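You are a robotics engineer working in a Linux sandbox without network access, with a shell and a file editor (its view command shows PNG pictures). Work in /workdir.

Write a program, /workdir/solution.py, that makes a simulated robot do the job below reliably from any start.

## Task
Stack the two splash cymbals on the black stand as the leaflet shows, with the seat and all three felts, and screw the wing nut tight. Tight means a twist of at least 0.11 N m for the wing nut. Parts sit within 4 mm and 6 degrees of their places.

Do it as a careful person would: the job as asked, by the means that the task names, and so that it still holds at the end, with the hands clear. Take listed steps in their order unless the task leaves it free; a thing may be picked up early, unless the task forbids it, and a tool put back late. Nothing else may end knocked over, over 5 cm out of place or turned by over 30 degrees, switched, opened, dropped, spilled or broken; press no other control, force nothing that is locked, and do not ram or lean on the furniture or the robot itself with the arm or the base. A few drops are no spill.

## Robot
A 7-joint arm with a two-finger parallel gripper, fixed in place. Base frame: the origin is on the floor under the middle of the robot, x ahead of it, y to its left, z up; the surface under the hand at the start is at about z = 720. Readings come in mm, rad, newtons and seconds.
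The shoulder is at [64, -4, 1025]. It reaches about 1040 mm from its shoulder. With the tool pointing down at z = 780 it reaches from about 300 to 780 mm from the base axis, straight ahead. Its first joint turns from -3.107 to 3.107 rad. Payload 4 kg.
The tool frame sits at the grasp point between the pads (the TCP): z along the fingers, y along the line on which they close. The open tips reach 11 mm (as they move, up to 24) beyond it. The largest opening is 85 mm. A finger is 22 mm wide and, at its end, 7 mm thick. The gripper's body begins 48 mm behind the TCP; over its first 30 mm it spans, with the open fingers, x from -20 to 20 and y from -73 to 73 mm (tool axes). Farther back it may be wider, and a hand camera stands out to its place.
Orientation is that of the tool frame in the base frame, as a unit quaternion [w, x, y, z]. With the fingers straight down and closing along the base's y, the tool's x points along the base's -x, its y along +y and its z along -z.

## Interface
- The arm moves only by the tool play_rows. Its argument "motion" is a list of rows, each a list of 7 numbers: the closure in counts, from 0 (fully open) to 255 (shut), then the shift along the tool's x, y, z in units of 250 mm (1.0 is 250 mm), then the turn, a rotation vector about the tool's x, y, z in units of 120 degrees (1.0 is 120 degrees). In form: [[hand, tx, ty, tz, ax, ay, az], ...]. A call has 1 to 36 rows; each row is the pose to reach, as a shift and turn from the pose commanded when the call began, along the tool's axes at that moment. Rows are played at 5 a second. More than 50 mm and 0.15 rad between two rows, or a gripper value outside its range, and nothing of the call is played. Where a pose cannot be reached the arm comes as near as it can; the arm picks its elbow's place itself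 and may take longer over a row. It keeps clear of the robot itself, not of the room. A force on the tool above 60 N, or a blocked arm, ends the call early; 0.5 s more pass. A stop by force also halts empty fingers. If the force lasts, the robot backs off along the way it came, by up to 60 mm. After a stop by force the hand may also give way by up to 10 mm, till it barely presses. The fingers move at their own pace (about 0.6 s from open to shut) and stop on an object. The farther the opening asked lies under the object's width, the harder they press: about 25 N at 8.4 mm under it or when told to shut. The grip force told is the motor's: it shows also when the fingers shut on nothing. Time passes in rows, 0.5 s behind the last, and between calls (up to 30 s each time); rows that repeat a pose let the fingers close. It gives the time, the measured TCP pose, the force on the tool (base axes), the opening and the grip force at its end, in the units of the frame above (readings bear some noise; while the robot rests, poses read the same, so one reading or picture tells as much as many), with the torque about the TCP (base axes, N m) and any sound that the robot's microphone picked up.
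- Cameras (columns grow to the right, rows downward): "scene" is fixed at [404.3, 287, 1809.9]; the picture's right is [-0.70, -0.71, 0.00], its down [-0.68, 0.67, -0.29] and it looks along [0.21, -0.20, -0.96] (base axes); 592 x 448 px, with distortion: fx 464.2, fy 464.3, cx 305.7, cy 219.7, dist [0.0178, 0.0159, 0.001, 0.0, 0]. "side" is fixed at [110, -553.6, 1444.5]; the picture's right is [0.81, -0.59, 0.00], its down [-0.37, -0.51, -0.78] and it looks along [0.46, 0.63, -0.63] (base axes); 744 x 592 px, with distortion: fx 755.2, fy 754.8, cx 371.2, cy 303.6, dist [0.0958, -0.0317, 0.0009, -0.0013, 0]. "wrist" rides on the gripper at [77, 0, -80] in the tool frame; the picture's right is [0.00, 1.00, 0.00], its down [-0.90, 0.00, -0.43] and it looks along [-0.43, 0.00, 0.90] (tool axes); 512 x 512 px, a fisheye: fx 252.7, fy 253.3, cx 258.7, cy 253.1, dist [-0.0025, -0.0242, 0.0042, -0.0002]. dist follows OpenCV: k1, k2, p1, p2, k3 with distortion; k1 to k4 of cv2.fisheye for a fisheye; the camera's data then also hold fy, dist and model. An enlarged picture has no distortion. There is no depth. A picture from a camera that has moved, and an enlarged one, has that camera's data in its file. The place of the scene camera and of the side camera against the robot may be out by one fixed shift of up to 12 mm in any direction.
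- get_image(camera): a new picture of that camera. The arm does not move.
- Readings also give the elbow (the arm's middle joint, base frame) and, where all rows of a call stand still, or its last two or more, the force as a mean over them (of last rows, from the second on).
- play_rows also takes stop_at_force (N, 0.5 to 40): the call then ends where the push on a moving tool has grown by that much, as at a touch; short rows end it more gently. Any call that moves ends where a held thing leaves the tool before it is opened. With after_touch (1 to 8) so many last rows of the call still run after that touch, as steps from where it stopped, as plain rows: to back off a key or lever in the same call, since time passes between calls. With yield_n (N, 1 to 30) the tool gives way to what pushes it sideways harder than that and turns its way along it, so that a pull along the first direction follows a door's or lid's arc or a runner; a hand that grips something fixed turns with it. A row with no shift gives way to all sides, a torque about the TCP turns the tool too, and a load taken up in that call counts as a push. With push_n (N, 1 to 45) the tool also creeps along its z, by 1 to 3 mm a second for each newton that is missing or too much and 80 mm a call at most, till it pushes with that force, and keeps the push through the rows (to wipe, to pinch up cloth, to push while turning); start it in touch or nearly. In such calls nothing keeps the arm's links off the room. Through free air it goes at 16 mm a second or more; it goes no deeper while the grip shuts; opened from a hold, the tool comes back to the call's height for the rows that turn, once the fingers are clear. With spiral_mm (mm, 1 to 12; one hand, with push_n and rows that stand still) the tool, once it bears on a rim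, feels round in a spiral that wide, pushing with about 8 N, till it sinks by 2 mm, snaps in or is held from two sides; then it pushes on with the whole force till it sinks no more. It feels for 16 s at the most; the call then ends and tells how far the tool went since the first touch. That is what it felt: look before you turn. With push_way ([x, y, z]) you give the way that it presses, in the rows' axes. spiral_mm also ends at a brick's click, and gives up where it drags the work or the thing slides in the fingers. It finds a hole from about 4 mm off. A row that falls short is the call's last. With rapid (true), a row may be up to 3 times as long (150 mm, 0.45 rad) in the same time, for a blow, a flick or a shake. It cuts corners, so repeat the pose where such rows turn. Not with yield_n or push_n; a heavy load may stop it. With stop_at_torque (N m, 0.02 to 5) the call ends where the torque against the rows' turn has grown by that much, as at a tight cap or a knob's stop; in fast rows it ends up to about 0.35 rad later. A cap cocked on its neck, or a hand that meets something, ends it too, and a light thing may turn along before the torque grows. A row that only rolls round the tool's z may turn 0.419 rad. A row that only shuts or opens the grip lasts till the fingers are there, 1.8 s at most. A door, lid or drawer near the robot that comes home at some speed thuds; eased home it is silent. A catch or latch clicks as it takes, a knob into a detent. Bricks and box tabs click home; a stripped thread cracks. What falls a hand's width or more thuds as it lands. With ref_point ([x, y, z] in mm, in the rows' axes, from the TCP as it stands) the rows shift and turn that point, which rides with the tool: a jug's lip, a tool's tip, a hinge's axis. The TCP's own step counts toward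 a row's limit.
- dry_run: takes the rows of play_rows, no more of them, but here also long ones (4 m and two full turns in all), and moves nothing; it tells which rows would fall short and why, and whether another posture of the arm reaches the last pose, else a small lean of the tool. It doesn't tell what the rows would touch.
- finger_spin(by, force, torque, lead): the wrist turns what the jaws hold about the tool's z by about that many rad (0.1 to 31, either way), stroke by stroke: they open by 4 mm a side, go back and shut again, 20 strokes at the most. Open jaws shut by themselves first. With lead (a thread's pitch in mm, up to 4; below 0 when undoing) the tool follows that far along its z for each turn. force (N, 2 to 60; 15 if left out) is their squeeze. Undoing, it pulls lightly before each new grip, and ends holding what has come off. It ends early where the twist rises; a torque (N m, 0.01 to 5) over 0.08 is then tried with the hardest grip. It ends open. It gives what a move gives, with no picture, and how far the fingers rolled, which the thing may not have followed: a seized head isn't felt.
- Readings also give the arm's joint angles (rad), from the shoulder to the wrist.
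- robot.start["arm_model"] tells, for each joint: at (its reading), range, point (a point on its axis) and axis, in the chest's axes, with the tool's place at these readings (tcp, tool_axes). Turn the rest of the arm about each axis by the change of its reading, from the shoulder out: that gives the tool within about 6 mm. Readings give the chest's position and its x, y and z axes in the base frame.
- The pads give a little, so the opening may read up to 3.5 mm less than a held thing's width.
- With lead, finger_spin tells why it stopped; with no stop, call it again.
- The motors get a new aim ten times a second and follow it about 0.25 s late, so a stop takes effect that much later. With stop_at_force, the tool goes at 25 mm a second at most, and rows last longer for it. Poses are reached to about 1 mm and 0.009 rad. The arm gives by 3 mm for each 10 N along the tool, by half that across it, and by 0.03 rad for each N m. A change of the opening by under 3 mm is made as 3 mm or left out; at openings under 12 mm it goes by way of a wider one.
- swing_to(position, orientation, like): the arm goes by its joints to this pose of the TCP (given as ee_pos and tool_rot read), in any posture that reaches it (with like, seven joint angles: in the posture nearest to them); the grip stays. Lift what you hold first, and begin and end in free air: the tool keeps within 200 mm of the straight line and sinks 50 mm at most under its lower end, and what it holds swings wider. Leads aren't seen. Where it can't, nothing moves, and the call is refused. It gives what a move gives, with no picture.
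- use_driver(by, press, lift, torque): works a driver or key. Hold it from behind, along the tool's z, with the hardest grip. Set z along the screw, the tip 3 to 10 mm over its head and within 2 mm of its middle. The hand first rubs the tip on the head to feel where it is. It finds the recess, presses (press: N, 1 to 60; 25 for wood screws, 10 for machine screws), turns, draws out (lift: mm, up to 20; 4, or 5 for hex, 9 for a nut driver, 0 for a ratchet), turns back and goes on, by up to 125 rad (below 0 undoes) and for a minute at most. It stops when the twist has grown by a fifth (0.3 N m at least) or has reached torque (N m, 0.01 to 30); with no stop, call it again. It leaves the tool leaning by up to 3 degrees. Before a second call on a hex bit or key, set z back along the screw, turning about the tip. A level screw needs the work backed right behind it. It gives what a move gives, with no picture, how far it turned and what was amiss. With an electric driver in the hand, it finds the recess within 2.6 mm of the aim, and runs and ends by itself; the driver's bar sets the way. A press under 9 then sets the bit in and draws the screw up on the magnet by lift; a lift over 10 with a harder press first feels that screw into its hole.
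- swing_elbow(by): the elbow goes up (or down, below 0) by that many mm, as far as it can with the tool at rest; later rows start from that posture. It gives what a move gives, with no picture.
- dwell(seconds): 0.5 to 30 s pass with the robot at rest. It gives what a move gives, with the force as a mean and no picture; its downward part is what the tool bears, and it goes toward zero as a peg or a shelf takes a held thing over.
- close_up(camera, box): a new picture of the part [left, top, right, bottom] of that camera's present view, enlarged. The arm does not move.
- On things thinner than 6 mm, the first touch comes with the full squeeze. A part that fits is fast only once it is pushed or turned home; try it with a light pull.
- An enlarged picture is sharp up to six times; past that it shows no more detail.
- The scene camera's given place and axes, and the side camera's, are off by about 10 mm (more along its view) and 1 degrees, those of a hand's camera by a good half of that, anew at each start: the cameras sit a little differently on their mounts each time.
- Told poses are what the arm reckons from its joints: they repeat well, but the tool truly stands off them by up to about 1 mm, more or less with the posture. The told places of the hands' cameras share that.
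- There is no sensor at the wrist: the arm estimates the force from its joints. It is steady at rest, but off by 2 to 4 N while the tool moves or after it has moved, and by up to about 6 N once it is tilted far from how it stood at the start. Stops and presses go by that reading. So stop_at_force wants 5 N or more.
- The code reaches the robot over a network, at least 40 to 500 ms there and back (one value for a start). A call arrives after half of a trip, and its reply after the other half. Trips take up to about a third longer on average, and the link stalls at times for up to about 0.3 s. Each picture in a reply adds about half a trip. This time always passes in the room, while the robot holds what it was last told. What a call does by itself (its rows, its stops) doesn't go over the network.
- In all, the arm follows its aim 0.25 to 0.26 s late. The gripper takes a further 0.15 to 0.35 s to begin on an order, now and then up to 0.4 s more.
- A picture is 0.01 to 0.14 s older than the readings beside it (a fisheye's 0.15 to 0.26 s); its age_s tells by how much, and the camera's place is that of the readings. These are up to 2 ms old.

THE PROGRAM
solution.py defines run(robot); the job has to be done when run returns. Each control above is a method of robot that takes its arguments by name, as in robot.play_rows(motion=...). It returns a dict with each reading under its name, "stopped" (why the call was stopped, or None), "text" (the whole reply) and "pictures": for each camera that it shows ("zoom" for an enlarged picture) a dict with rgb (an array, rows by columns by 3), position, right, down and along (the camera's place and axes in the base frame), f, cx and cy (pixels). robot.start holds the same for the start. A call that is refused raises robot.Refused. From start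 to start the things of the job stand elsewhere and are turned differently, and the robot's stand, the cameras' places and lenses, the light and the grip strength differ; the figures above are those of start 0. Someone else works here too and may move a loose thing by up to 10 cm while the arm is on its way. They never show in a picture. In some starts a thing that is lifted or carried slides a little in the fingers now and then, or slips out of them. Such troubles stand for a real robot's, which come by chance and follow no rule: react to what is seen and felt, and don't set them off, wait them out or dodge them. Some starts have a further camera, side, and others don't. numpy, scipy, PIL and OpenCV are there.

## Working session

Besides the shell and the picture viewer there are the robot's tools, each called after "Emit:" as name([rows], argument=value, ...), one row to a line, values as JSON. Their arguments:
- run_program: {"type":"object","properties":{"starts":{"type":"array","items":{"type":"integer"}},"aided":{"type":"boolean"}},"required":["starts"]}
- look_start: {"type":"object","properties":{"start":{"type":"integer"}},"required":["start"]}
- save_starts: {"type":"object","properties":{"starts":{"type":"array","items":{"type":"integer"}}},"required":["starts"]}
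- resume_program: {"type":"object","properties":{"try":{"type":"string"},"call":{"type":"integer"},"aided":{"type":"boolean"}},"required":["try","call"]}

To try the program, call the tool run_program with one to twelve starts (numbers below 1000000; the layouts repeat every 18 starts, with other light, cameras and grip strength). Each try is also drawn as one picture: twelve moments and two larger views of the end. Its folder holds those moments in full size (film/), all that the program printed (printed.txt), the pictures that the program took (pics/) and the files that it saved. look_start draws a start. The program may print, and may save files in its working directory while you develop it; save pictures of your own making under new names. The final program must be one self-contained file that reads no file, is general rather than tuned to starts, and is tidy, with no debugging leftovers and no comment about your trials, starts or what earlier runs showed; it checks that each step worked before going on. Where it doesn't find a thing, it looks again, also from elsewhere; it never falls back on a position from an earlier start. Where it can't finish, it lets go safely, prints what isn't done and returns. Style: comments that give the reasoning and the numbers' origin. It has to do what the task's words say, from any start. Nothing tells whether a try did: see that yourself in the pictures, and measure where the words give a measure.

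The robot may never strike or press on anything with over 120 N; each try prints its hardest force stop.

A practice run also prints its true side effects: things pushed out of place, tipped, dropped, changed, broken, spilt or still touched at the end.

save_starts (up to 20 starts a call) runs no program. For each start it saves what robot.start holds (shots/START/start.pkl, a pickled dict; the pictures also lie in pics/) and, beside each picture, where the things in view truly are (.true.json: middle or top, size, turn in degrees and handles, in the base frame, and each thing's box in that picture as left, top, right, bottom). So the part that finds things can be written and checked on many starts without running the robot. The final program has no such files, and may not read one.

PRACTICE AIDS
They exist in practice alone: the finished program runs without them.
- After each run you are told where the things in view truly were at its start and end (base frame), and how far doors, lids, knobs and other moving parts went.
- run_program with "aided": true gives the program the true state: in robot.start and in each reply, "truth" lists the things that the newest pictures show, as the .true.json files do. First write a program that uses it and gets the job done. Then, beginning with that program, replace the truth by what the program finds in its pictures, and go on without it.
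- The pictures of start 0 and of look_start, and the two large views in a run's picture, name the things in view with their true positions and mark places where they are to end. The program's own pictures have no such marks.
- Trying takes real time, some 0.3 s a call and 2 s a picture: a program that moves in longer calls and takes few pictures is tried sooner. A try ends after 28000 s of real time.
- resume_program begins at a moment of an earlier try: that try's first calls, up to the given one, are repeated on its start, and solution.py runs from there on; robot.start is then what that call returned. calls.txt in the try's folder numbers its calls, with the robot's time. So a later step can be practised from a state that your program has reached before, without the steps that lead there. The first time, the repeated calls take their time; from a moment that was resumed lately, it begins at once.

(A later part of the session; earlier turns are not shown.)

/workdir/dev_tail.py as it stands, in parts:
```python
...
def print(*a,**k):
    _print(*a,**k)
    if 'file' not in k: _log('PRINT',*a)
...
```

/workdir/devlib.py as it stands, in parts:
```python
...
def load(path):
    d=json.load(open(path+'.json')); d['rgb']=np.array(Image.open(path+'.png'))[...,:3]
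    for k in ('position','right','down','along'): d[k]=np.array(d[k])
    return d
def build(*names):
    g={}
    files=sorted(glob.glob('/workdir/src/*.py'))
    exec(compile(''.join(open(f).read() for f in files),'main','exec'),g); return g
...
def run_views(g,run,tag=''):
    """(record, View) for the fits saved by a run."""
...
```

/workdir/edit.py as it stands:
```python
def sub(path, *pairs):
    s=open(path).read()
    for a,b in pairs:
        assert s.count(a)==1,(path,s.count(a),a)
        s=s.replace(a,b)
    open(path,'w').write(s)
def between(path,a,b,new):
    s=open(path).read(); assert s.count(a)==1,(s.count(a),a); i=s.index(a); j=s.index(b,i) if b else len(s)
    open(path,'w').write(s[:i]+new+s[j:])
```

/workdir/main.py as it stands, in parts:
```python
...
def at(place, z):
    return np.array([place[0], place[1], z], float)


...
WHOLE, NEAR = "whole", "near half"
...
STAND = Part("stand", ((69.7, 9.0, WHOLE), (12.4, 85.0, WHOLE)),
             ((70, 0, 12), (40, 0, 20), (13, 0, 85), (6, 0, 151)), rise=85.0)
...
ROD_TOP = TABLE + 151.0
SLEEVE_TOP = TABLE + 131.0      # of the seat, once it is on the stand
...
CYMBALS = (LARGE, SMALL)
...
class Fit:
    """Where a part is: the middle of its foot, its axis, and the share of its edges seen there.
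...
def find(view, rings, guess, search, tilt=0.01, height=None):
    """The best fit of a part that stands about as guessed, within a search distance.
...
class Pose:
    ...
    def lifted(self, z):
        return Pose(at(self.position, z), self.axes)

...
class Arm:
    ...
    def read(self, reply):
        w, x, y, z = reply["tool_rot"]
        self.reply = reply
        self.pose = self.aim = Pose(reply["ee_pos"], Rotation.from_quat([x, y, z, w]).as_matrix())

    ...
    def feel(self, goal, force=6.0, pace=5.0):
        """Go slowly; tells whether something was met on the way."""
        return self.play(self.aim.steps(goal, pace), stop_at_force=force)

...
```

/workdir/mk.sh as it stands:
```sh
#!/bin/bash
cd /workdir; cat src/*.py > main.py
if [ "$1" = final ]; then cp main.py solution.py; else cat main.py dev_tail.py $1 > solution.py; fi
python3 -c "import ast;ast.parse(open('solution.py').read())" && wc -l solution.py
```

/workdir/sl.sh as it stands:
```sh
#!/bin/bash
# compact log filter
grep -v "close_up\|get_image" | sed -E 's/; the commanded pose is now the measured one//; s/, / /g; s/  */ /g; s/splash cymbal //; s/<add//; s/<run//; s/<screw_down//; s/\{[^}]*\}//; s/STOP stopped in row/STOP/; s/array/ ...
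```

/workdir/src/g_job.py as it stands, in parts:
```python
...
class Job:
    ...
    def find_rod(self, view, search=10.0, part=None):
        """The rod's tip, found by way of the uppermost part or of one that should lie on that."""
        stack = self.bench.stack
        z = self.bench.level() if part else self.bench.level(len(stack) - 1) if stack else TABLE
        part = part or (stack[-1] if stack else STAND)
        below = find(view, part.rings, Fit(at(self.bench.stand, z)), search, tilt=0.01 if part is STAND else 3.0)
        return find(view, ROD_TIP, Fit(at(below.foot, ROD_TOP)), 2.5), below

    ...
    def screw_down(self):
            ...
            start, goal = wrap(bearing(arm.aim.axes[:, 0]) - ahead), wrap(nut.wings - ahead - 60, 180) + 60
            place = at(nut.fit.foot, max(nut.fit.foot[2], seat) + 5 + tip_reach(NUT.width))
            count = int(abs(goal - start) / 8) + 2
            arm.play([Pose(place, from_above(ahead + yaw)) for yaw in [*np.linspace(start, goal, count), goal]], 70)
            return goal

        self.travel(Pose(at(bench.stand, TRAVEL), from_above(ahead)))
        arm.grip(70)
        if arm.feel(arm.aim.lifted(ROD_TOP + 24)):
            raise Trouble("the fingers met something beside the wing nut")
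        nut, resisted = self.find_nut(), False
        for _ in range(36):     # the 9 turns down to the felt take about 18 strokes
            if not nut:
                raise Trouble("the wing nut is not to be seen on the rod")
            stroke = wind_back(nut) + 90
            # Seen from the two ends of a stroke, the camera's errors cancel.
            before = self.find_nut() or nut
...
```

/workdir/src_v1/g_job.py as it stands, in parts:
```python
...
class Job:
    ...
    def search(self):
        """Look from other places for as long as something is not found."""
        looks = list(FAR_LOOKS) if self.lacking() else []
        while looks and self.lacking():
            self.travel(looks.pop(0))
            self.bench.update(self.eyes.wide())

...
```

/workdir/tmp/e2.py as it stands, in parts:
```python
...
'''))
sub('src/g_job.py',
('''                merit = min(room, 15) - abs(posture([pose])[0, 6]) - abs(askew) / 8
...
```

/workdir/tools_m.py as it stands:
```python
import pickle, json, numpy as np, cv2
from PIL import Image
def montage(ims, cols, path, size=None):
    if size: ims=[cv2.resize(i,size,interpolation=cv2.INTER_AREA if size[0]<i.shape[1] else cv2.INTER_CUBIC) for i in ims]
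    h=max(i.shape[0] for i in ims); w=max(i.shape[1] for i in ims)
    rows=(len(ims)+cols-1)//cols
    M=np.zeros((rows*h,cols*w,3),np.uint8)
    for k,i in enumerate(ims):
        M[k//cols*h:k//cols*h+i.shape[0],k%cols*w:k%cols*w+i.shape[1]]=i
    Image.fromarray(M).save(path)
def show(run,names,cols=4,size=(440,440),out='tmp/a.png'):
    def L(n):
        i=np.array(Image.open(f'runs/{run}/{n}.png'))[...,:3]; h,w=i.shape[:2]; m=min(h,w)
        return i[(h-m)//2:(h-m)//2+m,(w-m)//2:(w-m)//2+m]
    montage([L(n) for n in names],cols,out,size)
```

View /workdir/tmp/m.png

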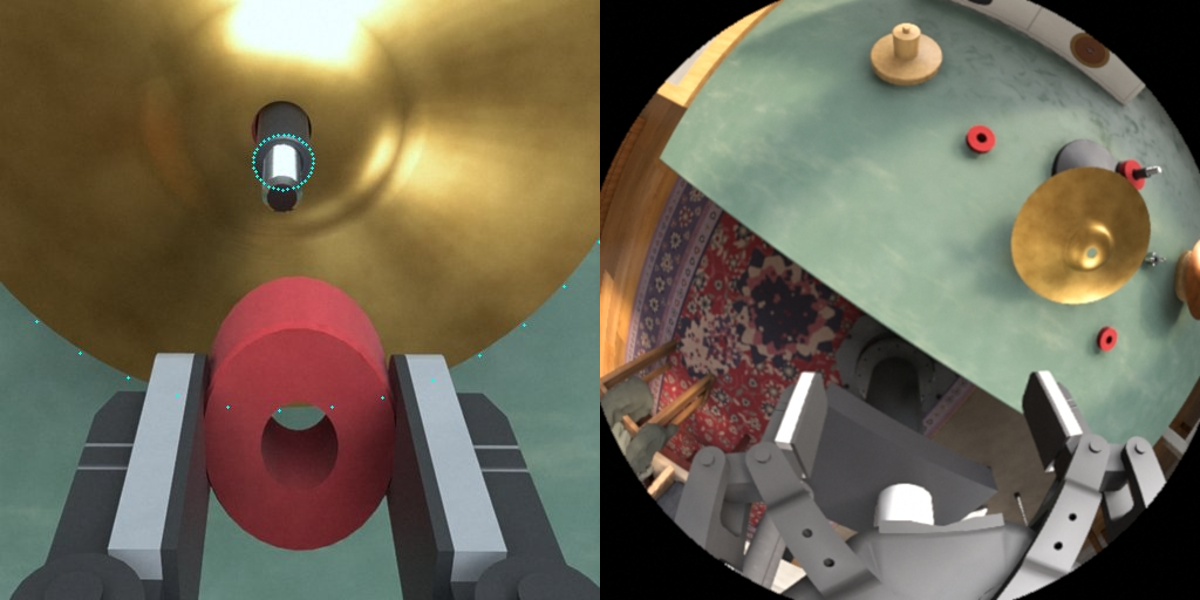

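```bash
cd /workdir; cat > cym.py <<'EOF'
import re,sys,glob,numpy as np
for f in sorted(sum([glob.glob(f'runs/{p}*/log.txt') for p in sys.argv[1:]],[])):
    L=open(f).read().split('\n'); on=False; out=[]; slip='S' if any('left the tool' in l for l in L) else ' '
    for i,l in enumerate(L):
        m=re.search(r'#\d+ (\S+) (\d+).* p (\[.*?\]) F.* w (\S+) (\S+)',l)
        if m:
            p=np.array(eval(m.group(3))); who=m.group(1)
            if who.startswith('lift_cymbal<') and m.group(2)=='11': on=True; name=None; out.append('| F%2.0f'%float(m.group(5))); k=0
            if who.startswith('grip'): on=False
            new=True
        t=re.search(r'TRUE (large|small) splash cymbal (\[.*?\]) tilt (\S+)',l)
        if on and t and new:
            c=np.array(eval(t.group(2))); d=np.linalg.norm(c-p)
            if name is None and d<110: name=t.group(1)
            if t.group(1)==name and k<5: out.append('%3.0f/%-2s'%(d,t.group(3))); new=False; k+=1
    print(f[5:16].replace('start',''),slip,' '.join(out))
EOF
python3 cym.py 021 022
```

```text
021_41   | F36  92/12  92/13  92/12  92/9   91/8  | F36  79/14  82/16  83/16  82/10  83/10
021_42   | F20  96/12  96/13  96/13  96/9   96/9  | F21  73/15  73/16  72/16  73/10  76/11
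021_43 S | F16  98/12  97/13  97/13  97/9   97/9  | F16  71/15  71/16  72/15  77/10  77/10
021_44 S | F32  99/12  99/13  99/13  99/9   99/9  | F32  75/14  74/16  75/16  81/11  81/11
021_47   | F17  95/12  95/13  95/13  96/9   95/9  | F17  67/15  67/16  67/16  68/10  67/10
021_49   | F27  95/12  95/13  95/13  95/9  100/9  | F27  73/15  73/15  73/15  74/10  73/10
021_51 S | F23  98/12  98/13  98/13  98/9   97/9  | F24  71/15  71/16  71/16  71/10  71/10
021_52   | F37  98/12  98/13  99/13  98/9  100/9  | F37  74/15  74/15  74/15  78/10  79/10
021_53   | F21  98/12  98/13  98/13  98/9   97/9  | F20  75/15  75/16  74/16  74/10  74/10
021_55   | F16 101/11 100/14 100/13 100/9  100/9  | F16  68/15  68/16  68/16  71/10  71/10
021_56   | F23  96/12  96/13  96/13  96/9   96/9  | F22  73/15  72/16  73/16  73/10  73/10
021_57 S | F26  99/12  99/13  99/13  99/9   99/9  | F26  74/15  74/16  74/16  77/10  77/10
022_58   | F22  96/11  96/13  96/13  96/9   96/9  | F22  73/15  73/16  73/16  72/10  72/10
022_59   | F33  98/12  98/13  98/13  98/9   98/9 
022_60 S | F18  98/12  98/13 100/13 133/63
022_61   | F30  96/12  96/13  97/13  97/9   97/9  | F30  76/15  76/15  76/16  76/10  76/10
022_62 S | F28  99/11  99/13  99/13  98/9   98/9  | F28  71/15  72/16  72/16  73/10  72/10
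022_63   | F16  95/12  96/13  96/13 103/10 103/9  | F16  73/15  73/16  73/16  73/10  73/10
022_64   | F17  97/12  97/13  97/13  96/9   97/9  | F17  71/15  71/16  71/16  70/10  71/10
022_65   | F33  95/12  95/13  95/13  96/9   96/9  | F33  71/15  71/15  71/15  71/10  70/10
022_66 S | F19  99/12  99/13  99/13  99/9   99/9  | F18  71/15  71/16  72/15  75/10  75/10
022_67 S | F35  96/12  96/13  97/13  96/9   96/9  | F35  73/15  73/15  73/15  73/10  73/10
022_68   | F31  96/12  96/13  96/13  96/9   95/9  | F30  73/14  73/16  73/16  73/10  73/10
022_69   | F33  96/12  96/13  96/13  96/9   96/9  | F33  72/15  73/15  73/15  73/10  72/10
```

```bash
cd /workdir; cat > slid.py <<'EOF'
import re,sys,glob,numpy as np
for f in sorted(sum([glob.glob(f'runs/{p}*/log.txt') for p in sys.argv[1:]],[])):
    L=open(f).read().split('\n'); on=False; out=[]
    for i,l in enumerate(L):
        m=re.search(r'#\d+ (\S+) (\d+).* p (\[.*?\]) F.* w (\S+) (\S+)',l)
        if m:
            p=np.array(eval(m.group(3))); who=m.group(1); new=True
            if who.startswith('grip<pick') or who.startswith('pick<take'): on=True; name=None; d0=None; flagged=False; t0=float(l.split()[0])
            elif who.startswith('grip') or who.startswith('feel'): on=False
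            if on and 'left the tool' in l: out.append('DROP'); on=False
        t=re.search(r'TRUE (cymbal seat|cymbal felt|wing nut) (\[.*?\]) tilt (\S+)',l)
        if on and t and new:
            c=np.array(eval(t.group(2))); d=c-p
            if np.linalg.norm(d)>45: continue
            new=False
            if d0 is None: d0=d; tilt0=int(t.group(3)); out.append('|'+t.group(1).split()[-1][0]); continue
            if not flagged and (abs(np.linalg.norm(d)-np.linalg.norm(d0))>2.2 or abs(int(t.group(3))-tilt0)>5):
                flagged=True; out.append('(%s %.0fs dz%+.0f dr%+.0f t%s)'%(who[:5],float(l.split()[0])-t0,d[2]-d0[2],np.hypot(*d[:2])-np.hypot(*d0[:2]),t.group(3)))
    print(f[5:16].replace('start',''),''.join(out))
EOF
python3 slid.py 016 021 022 | cut -c1-200
```

```text
016_44 |s|f|f|f|f|n
016_45 |s|f|f|f|n
016_46 |s|f|f|f|n
016_47 |s|f|f|f|f|f|n
016_48 |s|f|f|f|n
016_49 |s|s|f|f|f|nDROP
016_50 |s|f(move< 2s dz+4 dr-0 t0)|f|f|n
016_51 |s|f|f|f|f|f|nDROP|n|nDROP|nDROP
016_52 |s|f|f|f|n|nDROP
016_53 |s|f|f
016_54 |s|f|f|f|n
016_55 |s|s|f
021_41 |s|s|f|f
021_42 |s|f|f|f|n
021_43 |s|f|nDROP|n|f|f
021_44 |s|f|fDROP|f|f|f|n
021_47 |s|f|f|f|f|f|n
021_49 |s|s|f|f(move< 2s dz+4 dr-0 t0)|f
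021_51 |s|fDROP|f|f|f|f|f|nDROP|nDROP|n|n(swing 6s dz+4 dr+8 t49)DROP|n(swing 11s dz+2 dr+3 t29)|n
021_52 |s|f|f|f|n|n
021_53 |s|f|f|f|n
021_55 |s(move< 4s dz-15 dr-4 t0)|s|f|f(swing 5s dz+5 dr+1 t0)|f
021_56 |s|f(swing 5s dz+2 dr-0 t0)|f|f|n(move< 2s dz-4 dr-0 t1)
021_57 |s|f|f|f|nDROP|n
022_58 |s|s|f|f|f|f|n|n
022_59 |s|s|f|f|f|f|f|f|f|f|f|f|f|f
022_60 |s|f(move< 2s dz+3 dr-0 t0)
022_61 |s(swing 5s dz+6 dr+0 t0)|f|n|f|f|f|f|n
022_62 |s|f|f|f|f|nDROP|n
022_63 |s|f|f|f|f|n
022_64 |s|f|f|f|n
022_65 |s|f|f|f|f|f|n
022_66 |s(swing 4s dz+3 dr+0 t0)|f|f|f|nDROP|nDROP|n
022_67 |s|s(swing 5s dz+3 dr-0 t0)|f|f|fDROP|f|f|n|nDROP|n(swing 6s dz+0 dr+1 t39)|nDROP|n
022_68 |s|f|f|f|n
022_69 |s|f|f|f|f|f|n|n
```

```bash
cd /workdir; python3 drops.py 022 | cut -c1-190; n=$(grep -n "PRINT With the wing nut: no" runs/022_start62/log.txt | head -1 | cut -d: -f1); grep -n "BENCH" runs/022_start62/log.txt | grep -o "^[0-9]*: *[0-9.]*\|'wing'[^)]*" | tr '\n' ' ' | cut -c1-900; echo;  sed -n $((n-8)),$((n+8))p runs/022_start62/log.txt | grep -v BENCH| W=150 ./sl.sh
```

```text
022_start60 move<lay_cymbal<add row 12 dt 7.2 grip [542. 441. 792.] 1.6 17.8 at [557. 122. 930.] ['cymbal seat [642.0, 74.0, 828.0] tilt 0 yaw 169.0 [805']
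022_start62 swing<<genexpr><travel  dt 9.4 grip [ 332. -192.  747.] 22.0 33.6 at [ 529. -122.  953.] ['wing nut [571.0, -203.0, 734.0] tilt 7 yaw -140.0 [718']
022_start66 move<pick<take row 8 dt 2.5 grip [ 544. -241.  747.] 22.1 25.0 at [ 544. -240.  937.] ['wing nut [584.0, -289.0, 731.0] tilt 93 yaw -171.0 [71']
022_start66 move<pick<take row 4 dt 33.5 grip [ 544. -241.  747.] 22.1 25.0 at [ 588. -305.  789.] ['wing nut [575.0, -289.0, 733.0] tilt 0 yaw -167.0 [720']
022_start67 swing<<genexpr><travel  dt 4.0 grip [ 659. -265.  748.] 25.7 39.9 at [722. -30. 944.] ['cymbal felt [729.0, -41.0, 726.0] tilt 0 yaw 79.0 [720']
022_start67 move<pick<take row 7 dt 1.8 grip [550. 110. 747.] 21.9 41.5 at [550. 110. 914.] ['wing nut [597.0, 168.0, 731.0] tilt 90 yaw 19.0 [712.0']
022_start67 move<pick<take row 5 dt 1.4 grip [576. 177. 747.] 21.2 40.8 at [576. 177. 864.] ['wing nut [571.0, 182.0, 732.0] tilt 0 yaw 39.0 [720.0,']
30:   8.0 55:  27.4 76:  36.8 91:  42.3 'wing', [997.0, 278.0], 74.0 96:  47.0 'wing', [997.0, 278.0], 74.0 139:  75.2 'wing', [997.0, 278.0], 74.0 188: 102.9 'wing', [997.0, 278.0], 74.0 260: 157.2 'wing', [997.0, 278.0], 74.0 303: 184.7 'wing', [997.0, 278.0], 74.0 370: 234.6 'wing', [997.0, 278.0], 74.0 397: 258.4 'wing', [997.0, 278.0], 74.0 437: 285.5 'wing', [997.0, 278.0], 74.0 459: 285.5 479: 285.5 486: 299.8 'wing', [334.0, -194.0], 66.0 514: 335.6 'wing', [569.0, -202.0], 46.0 518: 335.6 'wing', [569.0, -202.0], 46.0 

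 280.3 IS_ON felt True
 283.7 #195 swing<travel 0 p [399.8 0.1 1060.2] F [1.9 0.7 -0.2] Tz -0.19 w 54.0 0.0 q3/7 -0.012 0.003 
 285.5 #196 grip<overlook<survey 3 p [399.8 0.3 1059.8] F [1.8 0.1 0.1] Tz -0.14 w 85.3 0.0 q3/7 -0.014 0.003 
 285.5 FIND f120 find_stand<update<overlook large [633.1 10.5 825.7] d [1.6 0.7 0. ] tilt 0.0 sup 0.99
 285.5 GRIP wing nut [997.2 277.9 720. ] None
 285.5 PRINT With the wing nut: no wing nut is in sight and in reach. Looking again.
 285.5 FIND f121 find_stand<update<overlook large [633.1 10.5 825.7] d [1.6 0.7 0. ] tilt 0.0 sup 0.99
 285.5 FIND f122 identify<find_grey_parts<update nut [246.2 23.4 720. ] d [-3.8 5.4 0. ] tilt 0.0 sup 0.37
 285.5 FIND f123 identify<find_grey_parts<update nut [247.2 -58. 720. ] d [ -2.8 -30. 0. ] tilt 0.0 sup 0.32
```

```bash
cd /workdir; python3 - <<'EOF'
from edit import *
sub('src/g_job.py',('''        below = find(view, part.rings, Fit(at(self.bench.stand, z)), search, tilt=0.01 if part is STAND else 3.0)
''','''        # Alone, a cymbal's hole would fit the sleeve's rim too, so all rings are first sought together.
        column = [(3.15, ROD_TOP - z, WHOLE)] + [(6.25, SLEEVE_TOP - z, WHOLE)] * (part in CYMBALS)
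        rough = find(view, (*part.rings, *column), Fit(at(self.bench.stand, z)), search)
        below = find(view, part.rings, rough, 2.0, tilt=0.01 if part is STAND else 3.0)
'''),('if arm.feel(arm.aim.lifted(ROD_TOP + 24)):','if arm.feel(arm.aim.lifted(ROD_TOP + 24), 9):'))
EOF
cat > t17.py <<'EOF'
from devlib import *
import re,os,collections
g=build(); Fit=g['Fit']; find=g['find']; W=g['WHOLE']
runs=[r for r in sorted(os.listdir('runs')) if r[:3] in('021','022')]
res=[]
for run in runs[int(sys.argv[1])::2]:
    it=list(run_views(g,run,'find_rod')); cnt=collections.Counter()
    for (d,v),(d2,_) in zip(it,it[1:]):
        if d['tag']=='find_rod_tip' or d2['tag']!='find_rod_tip': continue
        key=d['tag'][9:]+('W' if d['pos'][2]>1500 else '')
        cnt[key]+=1
        if cnt[key]>7: continue
        z=d['guess'][0][2]; t0=time.process_time()
        col=[(3.15,871-z,W)]+[(6.25,851-z,W)]*(d['rings'][0][0]>75)
        rough=find(v,(*d['rings'],*col),Fit(*d['guess']),d['search'])
        b=find(v,d['rings'],rough,2.0,**d['k']); tip=find(v,g['ROD_TIP'],Fit(g['at'](b.foot,871)),2.5)
        res.append((run,d['n'],key,np.linalg.norm(b.foot-d['foot']),np.linalg.norm(tip.foot-d2['foot']),d['support'],b.support,d2['support'],tip.support,time.process_time()-t0))
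pickle.dump(res,open(f'tmp/res17_{sys.argv[1]}.pkl','wb'))
EOF
time (OMP_NUM_THREADS=1 python3 t17.py 0 & OMP_NUM_THREADS=1 python3 t17.py 1; wait); python3 - <<'EOF'
import pickle,numpy as np
R=sum([pickle.load(open(f'/workdir/tmp/res17_{k}.pkl','rb')) for k in (0,1)],[])
print(len(R),'cpu',np.mean([r[-1] for r in R]),np.max([r[-1] for r in R]))
for r in sorted(R):
    if r[3]>1.5 or r[4]>1.0 or r[6]<0.42 or r[8]<0.45: print(r[0][2:],r[1],r[2],np.round(r[3:-1],2))
EOF
```

```text
326 cpu 0.09588982632515339 0.158026569
1_start41 37 felt [0.01 2.26 0.9  0.84 0.72 0.51]
1_start41 50 large [0.01 2.73 0.76 0.73 0.48 0.42]
1_start41 86 small [0.45 0.01 0.47 0.41 0.91 0.81]
1_start41 98 small [0.25 0.   0.47 0.4  0.92 0.8 ]
1_start42 23 stand [1.93 0.03 0.64 0.69 0.76 0.7 ]
1_start42 26 seat [1.7  0.02 0.75 0.56 0.97 0.92]
1_start43 45 feltW [1.7  0.   0.62 0.89 0.96 0.95]
1_start47 18 stand [0.01 1.71 0.81 0.78 0.74 0.71]
1_start47 21 seat [2.37 0.   0.64 0.68 0.99 0.97]
1_start49 61 felt [0.93 0.01 0.41 0.25 0.93 0.84]
1_start49 63 felt [8.13 8.03 0.53 0.23 0.68 0.85]
1_start49 66 felt [3.95 7.64 0.48 0.21 0.67 0.85]
1_start49 93 felt [1.13 1.59 0.51 0.35 0.95 0.6 ]
1_start49 99 felt [0.08 0.02 0.54 0.34 0.95 0.87]
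1_start51 17 seat [1.69 0.05 0.67 0.63 0.93 0.8 ]
1_start52 22 seat [1.52 0.02 0.64 0.63 0.98 0.92]
1_start55 34 seat [1.81 0.01 0.61 0.63 0.96 0.87]
1_start55 63 felt [4.96 0.16 0.37 0.17 0.83 0.86]
1_start55 95 felt [0.47 5.81 0.46 0.29 0.61 0.9 ]
1_start55 106 felt [3.15 1.51 0.46 0.23 0.63 0.88]
1_start55 117 felt [3.19 1.63 0.46 0.24 0.63 0.92]
1_start55 128 felt [2.59 1.46 0.45 0.22 0.62 0.89]
1_start56 49 felt [1.49 0.02 0.49 0.28 0.99 0.95]
1_start57 12 stand [0.   1.69 0.76 0.73 0.53 0.46]
2_start58 20 stand [1.95 0.   0.65 0.69 0.95 0.95]
2_start59 73 large [8.28 6.37 0.67 0.65 0.3  0.98]
2_start59 79 large [8.34 6.01 0.67 0.64 0.31 0.98]
2_start59 85 large [8.42 6.24 0.69 0.65 0.34 0.98]
2_start59 91 large [8.43 6.07 0.67 0.64 0.34 0.99]
2_start59 97 large [8.33 6.15 0.68 0.67 0.36 0.98]
2_start59 103 large [8.34 6.17 0.71 0.66 0.32 0.98]
2_start60 20 seat [1.78 0.   0.55 0.66 0.88 0.88]
2_start60 46 large [0.01 0.   0.26 0.25 0.97 0.97]
2_start60 63 large [0.09 0.   0.26 0.25 0.98 0.98]
2_start60 82 large [0.01 0.   0.24 0.24 0.96 0.96]
2_start60 100 large [0.12 0.   0.24 0.24 0.98 0.98]
2_start60 118 large [0.06 0.   0.25 0.25 0.95 0.95]
2_start60 137 large [0.08 0.   0.25 0.25 0.97 0.97]
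2_start60 155 large [0.03 0.   0.26 0.26 0.98 0.98]
2_start63 57 large [8.42 5.98 0.7  0.63 0.35 0.97]
2_start65 100 small [1.92 0.04 0.6  0.79 0.95 0.95]
2_start68 27 seat [1.59 0.   0.61 0.65 0.92 0.92]
2_start68 45 feltW [1.9  0.   0.84 0.5  0.99 0.99]
real	0m20.594s
user	0m38.386s
sys	0m0.876s
```

```bash
cd /workdir; ./mk.sh
```

```text
1717 solution.py
```

Emit:
run_program(starts=[70,71,72,73,74,75,76,77,78,79,80,81], aided=true)

```text
start 70: the program ran to its end; ended at 626 s after 411 calls; force stops 0; side effects: none; picture: runs/023_start70/film.png
truly, at the start (base frame, mm): cymbal stand middle [615.0, 38.0, 795.0], turned -93.0 degrees; cymbal seat middle [530.0, 155.0, 743.0], turned -111.0 degrees; cymbal felt middle [475.0, -87.0, 726.0], turned -70.0 degrees; large splash cymbal middle [670.0, 367.0, 780.0], turned -90.0 degrees; cymbal felt middle [745.0, -68.0, 726.0], turned 85.0 degrees; small splash cymbal middle [740.0, -276.0, 781.0], turned -74.0 degrees; cymbal felt middle [712.0, 201.0, 726.0], turned -125.0 degrees; wing nut middle [833.0, -123.0, 732.0], turned 128.0 degrees; cymbal rest middle [740.0, -276.0, 760.0], turned -74.0 degrees
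truly, at the end (base frame, mm): cymbal stand middle [615.0, 38.0, 795.0], turned -93.0 degrees; cymbal seat middle [615.0, 38.0, 828.0], turned -130.0 degrees; cymbal felt middle [615.0, 38.0, 819.0], turned -49.0 degrees; large splash cymbal middle [615.0, 38.0, 816.0], turned -94.0 degrees; cymbal felt middle [615.0, 38.0, 848.0], turned 96.0 degrees; small splash cymbal middle [616.0, 38.0, 832.0], turned -69.0 degrees; cymbal felt middle [615.0, 38.0, 834.0], turned 169.0 degrees; wing nut middle [753.0, -156.0, 730.0], turned -176.0 degrees
With the felt: the held thing left the tool; the commanded pose is now the measured one.  Looking again.
With the wing nut: stopped in row 10: the held thing left the tool; the commanded pose is now the measured one.  Looking again.
With the wing nut: the jaws missed the wing nut.  Looking again.
With the wing nut: the jaws missed the wing nut.  Looking again.
With the wing nut: the jaws missed the wing nut.  Looking again.
With the wing nut: the jaws missed the wing nut.  Looking again.
With the wing nut: the jaws missed the wing nut.  Looking again.
With the wing nut: the jaws missed the wing nut.  Looking again.
With the wing nut: the jaws missed the wing nut.  Looking again.
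With the wing nut: the jaws missed the wing nut.  Looking again.
With the wing nut: the jaws missed the wing nut.  Looking again.
With the wing nut: the jaws missed the wing nut.  Looking again.
With the wing nut: the jaws missed the wing nut.  Looking again.
Stopped: the wing nut could not be put on.  Not in place: wing nut.  The wing nut is not tight.

start 71: the program ran to its end; ended at 452 s after 228 calls; force stops 0; side effects: none; picture: runs/023_start71/film.png
truly, at the start (base frame, mm): cymbal stand middle [555.0, 65.0, 795.0], turned -102.0 degrees; cymbal seat middle [407.0, 298.0, 743.0], turned 34.0 degrees; cymbal felt middle [728.0, 108.0, 726.0], turned 174.0 degrees; large splash cymbal middle [530.0, 331.0, 780.0], turned -95.0 degrees; cymbal felt middle [430.0, 5.0, 726.0], turned -108.0 degrees; small splash cymbal middle [587.0, -249.0, 781.0], turned -91.0 degrees; cymbal felt middle [430.0, 172.0, 726.0], turned -30.0 degrees; wing nut middle [586.0, -164.0, 732.0], turned 14.0 degrees; cymbal rest middle [587.0, -249.0, 760.0], turned -91.0 degrees
truly, at the end (base frame, mm): cymbal stand middle [555.0, 65.0, 796.0], turned -102.0 degrees; cymbal seat middle [555.0, 64.0, 828.0], turned -140.0 degrees; cymbal felt middle [728.0, 108.0, 726.0], turned 174.0 degrees; large splash cymbal middle [530.0, 331.0, 780.0], turned -95.0 degrees; cymbal felt middle [430.0, 5.0, 726.0], turned -108.0 degrees; small splash cymbal middle [587.0, -249.0, 781.0], turned -91.0 degrees; cymbal felt middle [556.0, 65.0, 820.0], turned -46.0 degrees; wing nut middle [586.0, -164.0, 732.0], turned 14.0 degrees; cymbal rest middle [587.0, -249.0, 760.0], turned -91.0 degrees
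With the large cymbal: the large cymbal has moved.  Looking again.
With the large cymbal: the large cymbal has moved.  Looking again.
With the large cymbal: the large cymbal has moved.  Looking again.
With the large cymbal: the large cymbal has moved.  Looking again.
With the large cymbal: the large cymbal has moved.  Looking again.
With the large cymbal: the large cymbal has moved.  Looking again.
With the large cymbal: the large cymbal has moved.  Looking again.
With the large cymbal: the large cymbal has moved.  Looking again.
With the large cymbal: the large cymbal has moved.  Looking again.
With the large cymbal: the large cymbal has moved.  Looking again.
With the large cymbal: the large cymbal has moved.  Looking again.
With the large cymbal: the large cymbal has moved.  Looking again.
Stopped: the large cymbal could not be put on.  Not in place: large cymbal, felt, small cymbal, felt, wing nut.  The wing nut is not tight.

start 72: the program ran to its end; ended at 642 s after 335 calls; force stops 0; side effects: none; picture: runs/023_start72/film.png
truly, at the start (base frame, mm): cymbal stand middle [690.0, 80.0, 795.0], turned -91.0 degrees; cymbal seat middle [670.0, 208.0, 743.0], turned -92.0 degrees; cymbal felt middle [495.0, -203.0, 726.0], turned 57.0 degrees; large splash cymbal middle [677.0, 344.0, 780.0], turned -65.0 degrees; cymbal felt middle [743.0, -56.0, 726.0], turned 140.0 degrees; small splash cymbal middle [714.0, -256.0, 781.0], turned -92.0 degrees; cymbal felt middle [561.0, -40.0, 726.0], turned -74.0 degrees; wing nut middle [633.0, -94.0, 732.0], turned -151.0 degrees; cymbal rest middle [677.0, 344.0, 760.0], turned -65.0 degrees
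truly, at the end (base frame, mm): cymbal stand middle [690.0, 81.0, 795.0], turned -91.0 degrees; cymbal seat middle [690.0, 81.0, 828.0], turned -150.0 degrees; cymbal felt middle [690.0, 82.0, 819.0], turned 94.0 degrees; large splash cymbal middle [690.0, 82.0, 815.0], turned -65.0 degrees; cymbal felt middle [690.0, 81.0, 847.0], turned -153.0 degrees; small splash cymbal middle [691.0, 81.0, 831.0], turned -92.0 degrees; cymbal felt middle [690.0, 81.0, 833.0], turned -65.0 degrees; wing nut middle [690.0, 81.0, 866.0], turned 31.0 degrees
The stack is complete and the wing nut is tight.

start 73: the program ran to its end; ended at 825 s after 410 calls; force stops 0; side effects: none; picture: runs/023_start73/film.png
truly, at the start (base frame, mm): cymbal stand middle [686.0, -6.0, 795.0], turned -91.0 degrees; cymbal seat middle [842.0, -46.0, 743.0], turned -98.0 degrees; cymbal felt middle [629.0, 109.0, 726.0], turned -11.0 degrees; large splash cymbal middle [608.0, 271.0, 780.0], turned -79.0 degrees; cymbal felt middle [475.0, 0.0, 726.0], turned -177.0 degrees; small splash cymbal middle [765.0, -236.0, 781.0], turned -70.0 degrees; cymbal felt middle [484.0, 90.0, 726.0], turned 114.0 degrees; wing nut middle [618.0, -318.0, 732.0], turned -57.0 degrees; cymbal rest middle [608.0, 271.0, 760.0], turned -79.0 degrees
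truly, at the end (base frame, mm): cymbal stand middle [686.0, -6.0, 795.0], turned -91.0 degrees; cymbal seat middle [686.0, -6.0, 828.0], turned -90.0 degrees; cymbal felt middle [686.0, -6.0, 847.0], turned 12.0 degrees; large splash cymbal middle [686.0, -6.0, 815.0], turned -85.0 degrees; cymbal felt middle [687.0, -6.0, 819.0], turned -171.0 degrees; small splash cymbal middle [685.0, -7.0, 831.0], turned -43.0 degrees; cymbal felt middle [686.0, -6.0, 833.0], turned 106.0 degrees; wing nut middle [686.0, -6.0, 866.0], turned 156.0 degrees
With the wing nut: the held thing left the tool; the commanded pose is now the measured one.  Looking again.
The stack is complete and the wing nut is tight.

start 74: the program ran to its end; ended at 718 s after 362 calls; force stops 0; side effects: none; picture: runs/023_start74/film.png
truly, at the start (base frame, mm): cymbal stand middle [599.0, -30.0, 795.0], turned 130.0 degrees; cymbal seat middle [450.0, 62.0, 743.0], turned 169.0 degrees; cymbal felt middle [468.0, -171.0, 726.0], turned 17.0 degrees; large splash cymbal middle [586.0, 341.0, 780.0], turned -67.0 degrees; cymbal felt middle [595.0, -181.0, 726.0], turned 98.0 degrees; small splash cymbal middle [628.0, -275.0, 781.0], turned -90.0 degrees; cymbal felt middle [629.0, 200.0, 726.0], turned -172.0 degrees; wing nut middle [444.0, -98.0, 732.0], turned -23.0 degrees; cymbal rest middle [628.0, -275.0, 760.0], turned -90.0 degrees
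truly, at the end (base frame, mm): cymbal stand middle [600.0, -30.0, 795.0], turned 130.0 degrees; cymbal seat middle [600.0, -29.0, 828.0], turned 158.0 degrees; cymbal felt middle [599.0, -29.0, 819.0], turned 26.0 degrees; large splash cymbal middle [600.0, -29.0, 815.0], turned -87.0 degrees; cymbal felt middle [600.0, -30.0, 833.0], turned 153.0 degrees; small splash cymbal middle [599.0, -30.0, 831.0], turned -85.0 degrees; cymbal felt middle [600.0, -29.0, 848.0], turned 167.0 degrees; wing nut middle [600.0, -30.0, 867.0], turned -74.0 degrees
With the large cymbal: the large cymbal has moved.  Looking again.
With the large cymbal: the large cymbal has moved.  Looking again.
With the large cymbal: the large cymbal has moved.  Looking again.
With the felt: stopped in row 5: the held thing left the tool; the commanded pose is now the measured one.  Looking again.
The stack is complete and the wing nut is tight.

start 75: the program ran to its end; ended at 708 s after 424 calls; force stops 0; side effects: none; picture: runs/023_start75/film.png
truly, at the start (base frame, mm): cymbal stand middle [651.0, -36.0, 795.0], turned 41.0 degrees; cymbal seat middle [441.0, 173.0, 743.0], turned 175.0 degrees; cymbal felt middle [601.0, 115.0, 726.0], turned -105.0 degrees; large splash cymbal middle [544.0, 279.0, 780.0], turned -93.0 degrees; cymbal felt middle [486.0, -22.0, 726.0], turned -144.0 degrees; small splash cymbal middle [496.0, -301.0, 781.0], turned -72.0 degrees; cymbal felt middle [627.0, -220.0, 726.0], turned -175.0 degrees; wing nut middle [388.0, -60.0, 732.0], turned 84.0 degrees; cymbal rest middle [496.0, -301.0, 760.0], turned -72.0 degrees; cymbal rest middle [544.0, 279.0, 760.0], turned -93.0 degrees
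truly, at the end (base frame, mm): cymbal stand middle [652.0, -36.0, 795.0], turned 41.0 degrees; cymbal seat middle [652.0, -36.0, 828.0], turned 156.0 degrees; cymbal felt middle [652.0, -36.0, 833.0], turned 19.0 degrees; large splash cymbal middle [652.0, -36.0, 815.0], turned -108.0 degrees; cymbal felt middle [652.0, -37.0, 819.0], turned -147.0 degrees; small splash cymbal middle [652.0, -37.0, 831.0], turned -64.0 degrees; cymbal felt middle [653.0, -37.0, 847.0], turned -136.0 degrees; wing nut middle [652.0, -36.0, 866.0], turned -76.0 degrees; cymbal rest middle [544.0, 279.0, 760.0], turned -93.0 degrees
The stack is complete and the wing nut is tight.

start 76: the program ran to its end; ended at 681 s after 374 calls; force stops 0; side effects: none; picture: runs/023_start76/film.png
truly, at the start (base frame, mm): cymbal stand middle [681.0, -7.0, 795.0], turned -95.0 degrees; cymbal seat middle [761.0, 128.0, 743.0], turned 107.0 degrees; cymbal felt middle [848.0, -40.0, 726.0], turned 19.0 degrees; large splash cymbal middle [717.0, 258.0, 780.0], turned -116.0 degrees; cymbal felt middle [545.0, 9.0, 726.0], turned -102.0 degrees; small splash cymbal middle [587.0, -208.0, 781.0], turned -96.0 degrees; cymbal felt middle [573.0, 208.0, 726.0], turned -6.0 degrees; wing nut middle [689.0, 141.0, 732.0], turned 153.0 degrees; cymbal rest middle [717.0, 258.0, 760.0], turned -116.0 degrees
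truly, at the end (base frame, mm): cymbal stand middle [681.0, -7.0, 795.0], turned -95.0 degrees; cymbal seat middle [681.0, -7.0, 828.0], turned 71.0 degrees; cymbal felt middle [681.0, -8.0, 834.0], turned 33.0 degrees; large splash cymbal middle [680.0, -7.0, 816.0], turned -114.0 degrees; cymbal felt middle [682.0, -7.0, 819.0], turned -108.0 degrees; small splash cymbal middle [680.0, -8.0, 832.0], turned -96.0 degrees; cymbal felt middle [681.0, -8.0, 848.0], turned -42.0 degrees; wing nut middle [662.0, 127.0, 731.0], turned 109.0 degrees; cymbal rest middle [587.0, -208.0, 760.0], turned -96.0 degrees
With the felt: the felt is no longer where it was.  Looking again.
With the wing nut: stopped in row 4: the held thing left the tool; the commanded pose is now the measured one.  Looking again.
With the wing nut: stopped in row 4: the held thing left the tool; the commanded pose is now the measured one.  Looking again.
With the wing nut: the jaws missed the wing nut.  Looking again.
With the wing nut: the jaws missed the wing nut.  Looking again.
With the wing nut: the jaws missed the wing nut.  Looking again.
With the wing nut: the jaws missed the wing nut.  Looking again.
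With the wing nut: the jaws missed the wing nut.  Looking again.
With the wing nut: the jaws missed the wing nut.  Looking again.
With the wing nut: the jaws missed the wing nut.  Looking again.
With the wing nut: the jaws missed the wing nut.  Looking again.
With the wing nut: the jaws missed the wing nut.  Looking again.
With the wing nut: the jaws missed the wing nut.  Looking again.
Stopped: the wing nut could not be put on.  Not in place: wing nut.  The wing nut is not tight.

start 77: the program ran to its end; ended at 645 s after 356 calls; force stops 0; side effects: none; picture: runs/023_start77/film.png
truly, at the start (base frame, mm): cymbal stand middle [713.0, -32.0, 795.0], turned 106.0 degrees; cymbal seat middle [858.0, -122.0, 743.0], turned -100.0 degrees; cymbal felt middle [715.0, -161.0, 726.0], turned 95.0 degrees; large splash cymbal middle [732.0, 275.0, 780.0], turned -100.0 degrees; cymbal felt middle [534.0, -222.0, 726.0], turned 152.0 degrees; small splash cymbal middle [793.0, -330.0, 781.0], turned -101.0 degrees; cymbal felt middle [561.0, 18.0, 726.0], turned 112.0 degrees; wing nut middle [647.0, -217.0, 732.0], turned 53.0 degrees
truly, at the end (base frame, mm): cymbal stand middle [713.0, -32.0, 795.0], turned 106.0 degrees; cymbal seat middle [713.0, -32.0, 828.0], turned -51.0 degrees; cymbal felt middle [713.0, -33.0, 847.0], turned 93.0 degrees; large splash cymbal middle [712.0, -32.0, 815.0], turned -101.0 degrees; cymbal felt middle [713.0, -33.0, 819.0], turned 175.0 degrees; small splash cymbal middle [713.0, -33.0, 831.0], turned -101.0 degrees; cymbal felt middle [712.0, -32.0, 833.0], turned 111.0 degrees; wing nut middle [713.0, -32.0, 866.0], turned 166.0 degrees
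With the wing nut: stopped in row 6: the held thing left the tool; the commanded pose is now the measured one.  Looking again.
The stack is complete and the wing nut is tight.

start 78: the program ran to its end; ended at 549 s after 301 calls; force stops 0; side effects: none; picture: runs/023_start78/film.png
truly, at the start (base frame, mm): cymbal stand middle [642.0, 75.0, 795.0], turned -103.0 degrees; cymbal seat middle [476.0, 37.0, 743.0], turned 171.0 degrees; cymbal felt middle [414.0, -95.0, 726.0], turned -23.0 degrees; large splash cymbal middle [630.0, 398.0, 780.0], turned -126.0 degrees; cymbal felt middle [479.0, -98.0, 726.0], turned -3.0 degrees; small splash cymbal middle [700.0, -224.0, 781.0], turned -78.0 degrees; cymbal felt middle [576.0, 242.0, 726.0], turned -25.0 degrees; wing nut middle [642.0, -99.0, 732.0], turned 129.0 degrees; cymbal rest middle [700.0, -224.0, 760.0], turned -78.0 degrees
truly, at the end (base frame, mm): cymbal stand middle [642.0, 75.0, 795.0], turned -103.0 degrees; cymbal seat middle [642.0, 75.0, 828.0], turned 170.0 degrees; cymbal felt middle [642.0, 75.0, 819.0], turned 5.0 degrees; large splash cymbal middle [641.0, 75.0, 815.0], turned -132.0 degrees; cymbal felt middle [643.0, 74.0, 833.0], turned 10.0 degrees; small splash cymbal middle [642.0, 74.0, 831.0], turned -78.0 degrees; cymbal felt middle [643.0, 75.0, 848.0], turned -73.0 degrees; wing nut middle [642.0, 75.0, 867.0], turned 155.0 degrees
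The stack is complete and the wing nut is tight.

start 79: the program ran to its end; ended at 806 s after 372 calls; force stops 0; side effects: none; picture: runs/023_start79/film.png
truly, at the start (base frame, mm): cymbal stand middle [721.0, 21.0, 795.0], turned -75.0 degrees; cymbal seat middle [532.0, 287.0, 743.0], turned 95.0 degrees; cymbal felt middle [654.0, -151.0, 726.0], turned 170.0 degrees; large splash cymbal middle [666.0, 321.0, 780.0], turned -111.0 degrees; cymbal felt middle [738.0, -150.0, 726.0], turned -6.0 degrees; small splash cymbal middle [841.0, -268.0, 781.0], turned -89.0 degrees; cymbal felt middle [737.0, 193.0, 726.0], turned -162.0 degrees; wing nut middle [891.0, 19.0, 732.0], turned 173.0 degrees
truly, at the end (base frame, mm): cymbal stand middle [722.0, 21.0, 795.0], turned -75.0 degrees; cymbal seat middle [722.0, 21.0, 828.0], turned 67.0 degrees; cymbal felt middle [724.0, 21.0, 819.0], turned 175.0 degrees; large splash cymbal middle [723.0, 21.0, 815.0], turned -111.0 degrees; cymbal felt middle [722.0, 21.0, 847.0], turned -6.0 degrees; small splash cymbal middle [721.0, 20.0, 831.0], turned -90.0 degrees; cymbal felt middle [722.0, 21.0, 833.0], turned -139.0 degrees; wing nut middle [722.0, 21.0, 866.0], turned 175.0 degrees
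The stack is complete and the wing nut is tight.

start 80: the program ran to its end; ended at 683 s after 365 calls; force stops 0; side effects: none; picture: runs/023_start80/film.png
truly, at the start (base frame, mm): cymbal stand middle [633.0, 9.0, 795.0], turned -93.0 degrees; cymbal seat middle [468.0, -88.0, 743.0], turned 169.0 degrees; cymbal felt middle [604.0, 246.0, 726.0], turned 46.0 degrees; large splash cymbal middle [498.0, 246.0, 780.0], turned -72.0 degrees; cymbal felt middle [782.0, -108.0, 726.0], turned -118.0 degrees; small splash cymbal middle [570.0, -287.0, 781.0], turned -92.0 degrees; cymbal felt middle [675.0, -133.0, 726.0], turned 83.0 degrees; wing nut middle [333.0, -193.0, 732.0], turned 66.0 degrees; cymbal rest middle [570.0, -287.0, 760.0], turned -92.0 degrees
truly, at the end (base frame, mm): cymbal stand middle [634.0, 9.0, 795.0], turned -93.0 degrees; cymbal seat middle [634.0, 9.0, 828.0], turned 179.0 degrees; cymbal felt middle [633.0, 9.0, 833.0], turned 38.0 degrees; large splash cymbal middle [633.0, 9.0, 814.0], turned -87.0 degrees; cymbal felt middle [633.0, 9.0, 847.0], turned -64.0 degrees; small splash cymbal middle [633.0, 9.0, 830.0], turned -82.0 degrees; cymbal felt middle [633.0, 9.0, 819.0], turned 83.0 degrees; wing nut middle [634.0, 9.0, 866.0], turned -133.0 degrees; cymbal rest middle [498.0, 246.0, 760.0], turned -72.0 degrees
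The stack is complete and the wing nut is tight.

start 81: the program ran to its end; ended at 614 s after 364 calls; force stops 0; side effects: none; picture: runs/023_start81/film.png
truly, at the start (base frame, mm): cymbal stand middle [711.0, 27.0, 795.0], turned -98.0 degrees; cymbal seat middle [455.0, 236.0, 743.0], turned 101.0 degrees; cymbal felt middle [564.0, 67.0, 726.0], turned -95.0 degrees; large splash cymbal middle [517.0, 408.0, 780.0], turned -97.0 degrees; cymbal felt middle [555.0, -39.0, 726.0], turned 130.0 degrees; small splash cymbal middle [548.0, -189.0, 781.0], turned -81.0 degrees; cymbal felt middle [469.0, 30.0, 726.0], turned 131.0 degrees; wing nut middle [378.0, -103.0, 732.0], turned 129.0 degrees; cymbal rest middle [548.0, -189.0, 760.0], turned -81.0 degrees
truly, at the end (base frame, mm): cymbal stand middle [711.0, 27.0, 795.0], turned -98.0 degrees; cymbal seat middle [711.0, 27.0, 828.0], turned 69.0 degrees; cymbal felt middle [711.0, 27.0, 847.0], turned 124.0 degrees; large splash cymbal middle [710.0, 27.0, 815.0], turned -112.0 degrees; cymbal felt middle [711.0, 27.0, 833.0], turned 98.0 degrees; small splash cymbal middle [711.0, 26.0, 831.0], turned -83.0 degrees; cymbal felt middle [710.0, 27.0, 819.0], turned 130.0 degrees; wing nut middle [711.0, 27.0, 866.0], turned 60.0 degrees; cymbal rest middle [548.0, -189.0, 760.0], turned -81.0 degrees
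With the wing nut: the wing nut is no longer where it was.  Looking again.
With the wing nut: the wing nut is not to be seen on the rod.  Looking again.
The stack is complete and the wing nut is tight.
```

```bash
cd /workdir; for s in 70 76; do grep -B9 "PRINT.*jaws missed" runs/023_start$s/log.txt | grep "wing nut \[\|FALLEN f\|feel<\|pick<take<add 9" | grep -v GRIP | head -11 | sed 's/q3.7.*//' | W=120 ./sl.sh; echo; done; for s in 71 74; do grep -B12 "PRINT.*has moved" runs/023_start$s/log.txt | head -13 | grep FIND | W=130 ./sl.sh; echo; done; grep -B5 "PRINT.*not to be seen" runs/023_start81/log.txt | W=130 ./sl.sh
```

```text
 322.1 FALLEN f156 identify<sight<pick [ 752.4 -155. 731. ] dir -86 tilt 133 sup 0.85
 326.2 #217 feel<pick<take 7  p [747.7 -157.6 743.4] F [1.6 -0.2 -0.9] Tz 0.18 w 66.5 0.1 
 326.2 FALLEN f158 identify<sight<pick [ 751.9 -154.3 731. ] dir -88 tilt 134 sup 0.85
 330.0 #219 pick<take 9 p [749.1 -157.5 744.6] F [1.1 0.5 1.7] Tz 0.13 w 41.3 0.4 
 330.0 TRUE wing nut [753.0 -155.0 730.0] tilt 133 yaw -176.0 [714.0 747.0]
 345.1 FALLEN f164 identify<sight<pick [ 751.8 -155.1 731. ] dir -86 tilt 133 sup 0.83
 349.2 #232 feel<pick<take 7  p [747.5 -157.2 743.6] F [1.3 0.2 -2.0] Tz 0.1 w 66.5 0.0 
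 349.2 FALLEN f166 identify<sight<pick [ 752.3 -154.9 731. ] dir -88 tilt 134 sup 0.83
 353.0 #234 pick<take 9 p [747.9 -157.1 744.9] F [0.7 0.6 -0.1] Tz -0.08 w 41.3 0.4 
 384.4 FALLEN f188 identify<sight<pick [ 752.3 -155.1 731. ] dir -85 tilt 133 sup 0.85
 388.5 #258 feel<pick<take 7  p [749.3 -158.0 743.9] F [1.2 -0.7 -0.1] Tz 0.12 w 66.8 0.1 

 406.9 FALLEN f124 identify<sight<pick [665.1 127.8 731. ] dir -160 tilt 87 sup 0.84
 411.2 #235 feel<pick<take 7  p [661.1 125.4 741.2] F [-0.8 -0.6 0.8] Tz 0.11 w 66.3 0.1 
 411.2 FALLEN f126 identify<sight<pick [665.3 127.3 731. ] dir -159 tilt 88 sup 0.79
 415.0 #237 pick<take 9 p [661.4 125.4 742.5] F [-0.7 -0.8 2.2] Tz 0.16 w 41.7 0.4 
 434.6 FALLEN f132 identify<sight<pick [664.9 127.8 731. ] dir -159 tilt 86 sup 0.84
 439.0 #250 feel<pick<take 7  p [660.9 125.9 741.8] F [0.0 -1.4 -0.1] Tz 0.34 w 66.3 0.1 
 439.0 FALLEN f134 identify<sight<pick [665.6 127.1 731. ] dir -160 tilt 87 sup 0.82
 443.1 #252 pick<take 9 p [661.4 125.9 742.5] F [0.4 -0.8 1.1] Tz 0.23 w 41.0 0.0 
 462.8 FALLEN f140 identify<sight<pick [664.9 127.6 731. ] dir -159 tilt 87 sup 0.83
 467.1 #265 feel<pick<take 7  p [660.9 125.7 741.1] F [0.1 -0.3 0.6] Tz 0.28 w 65.9 0.1 
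 467.1 FALLEN f142 identify<sight<pick [665.6 126.8 731. ] dir -159 tilt 88 sup 0.79

 108.1 FIND f041 look<lift_cymbal large [536.1 323. 789.6] d [ 7.5 -6.9 0. ] tilt 0.5 sup 0.87
 108.1 FIND f042 find_rod<aim_scene_camera<lift_cymbal felt [548.7 74.5 813. ] d [-6.5 11.8 -0. ] tilt 0.0 sup 0.76
 108.1 FIND f043 find_rod<aim_scene_camera<lift_cymbal felt [548.5 74.7 813. ] d [-0.2 0.2 0. ] tilt 2.7 sup 0.90
 108.1 FIND f044 find_rod<aim_scene_camera<lift_cymbal tip [548.2 74.2 871. ] d [-0.3 -0.5 0. ] tilt 0.0 sup 0.97
 108.1 FIND f045 see_cymbal<lift_cymbal large [533.1 331.6 789.6] d [4.5 1.7 0. ] tilt 0.8 sup 0.97

 115.5 FIND f041 look<lift_cymbal large [588. 336.2 789.6] d [ 7. -5. 0.] tilt 0.8 sup 0.82
 115.5 FIND f042 find_rod<aim_scene_camera<lift_cymbal felt [580.1 -42.5 813. ] d [-17.2 -10.7 0. ] tilt 0.0 sup 0.73
 115.5 FIND f043 find_rod<aim_scene_camera<lift_cymbal felt [579.7 -42.3 813. ] d [-0.4 0.2 0. ] tilt 2.0 sup 0.84
 115.5 FIND f044 find_rod<aim_scene_camera<lift_cymbal tip [580.4 -42.5 871. ] d [ 0.8 -0.2 0. ] tilt 0.0 sup 0.92
 115.5 FIND f045 see_cymbal<lift_cymbal large [581.6 336.2 789.6] d [ 0.6 -5. 0. ] tilt 0.7 sup 0.99

 466.6 #286 turn 1 p [714.5 28.6 892.0] F [-2.0 1.3 -0.3] Tz 0.16 w 22.0 28.1 q3/7 -0.084 0.4 
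 470.2 #287 turn 15  p [712.1 24.3 891.4] F [-9.8 -1.2 1.9] Tz 0.18 w 22.0 28.4 q3/7 0.309 -1.452 
 472.6 #288 grip 3 p [712.0 24.0 891.4] F [-0.7 0.1 0.1] Tz 0.15 w 70.8 0.0 q3/7 0.309 -1.452 
 472.6 NUT None
 472.6 PRINT With the wing nut: the wing nut is not to be seen on the rod. Looking again.
```

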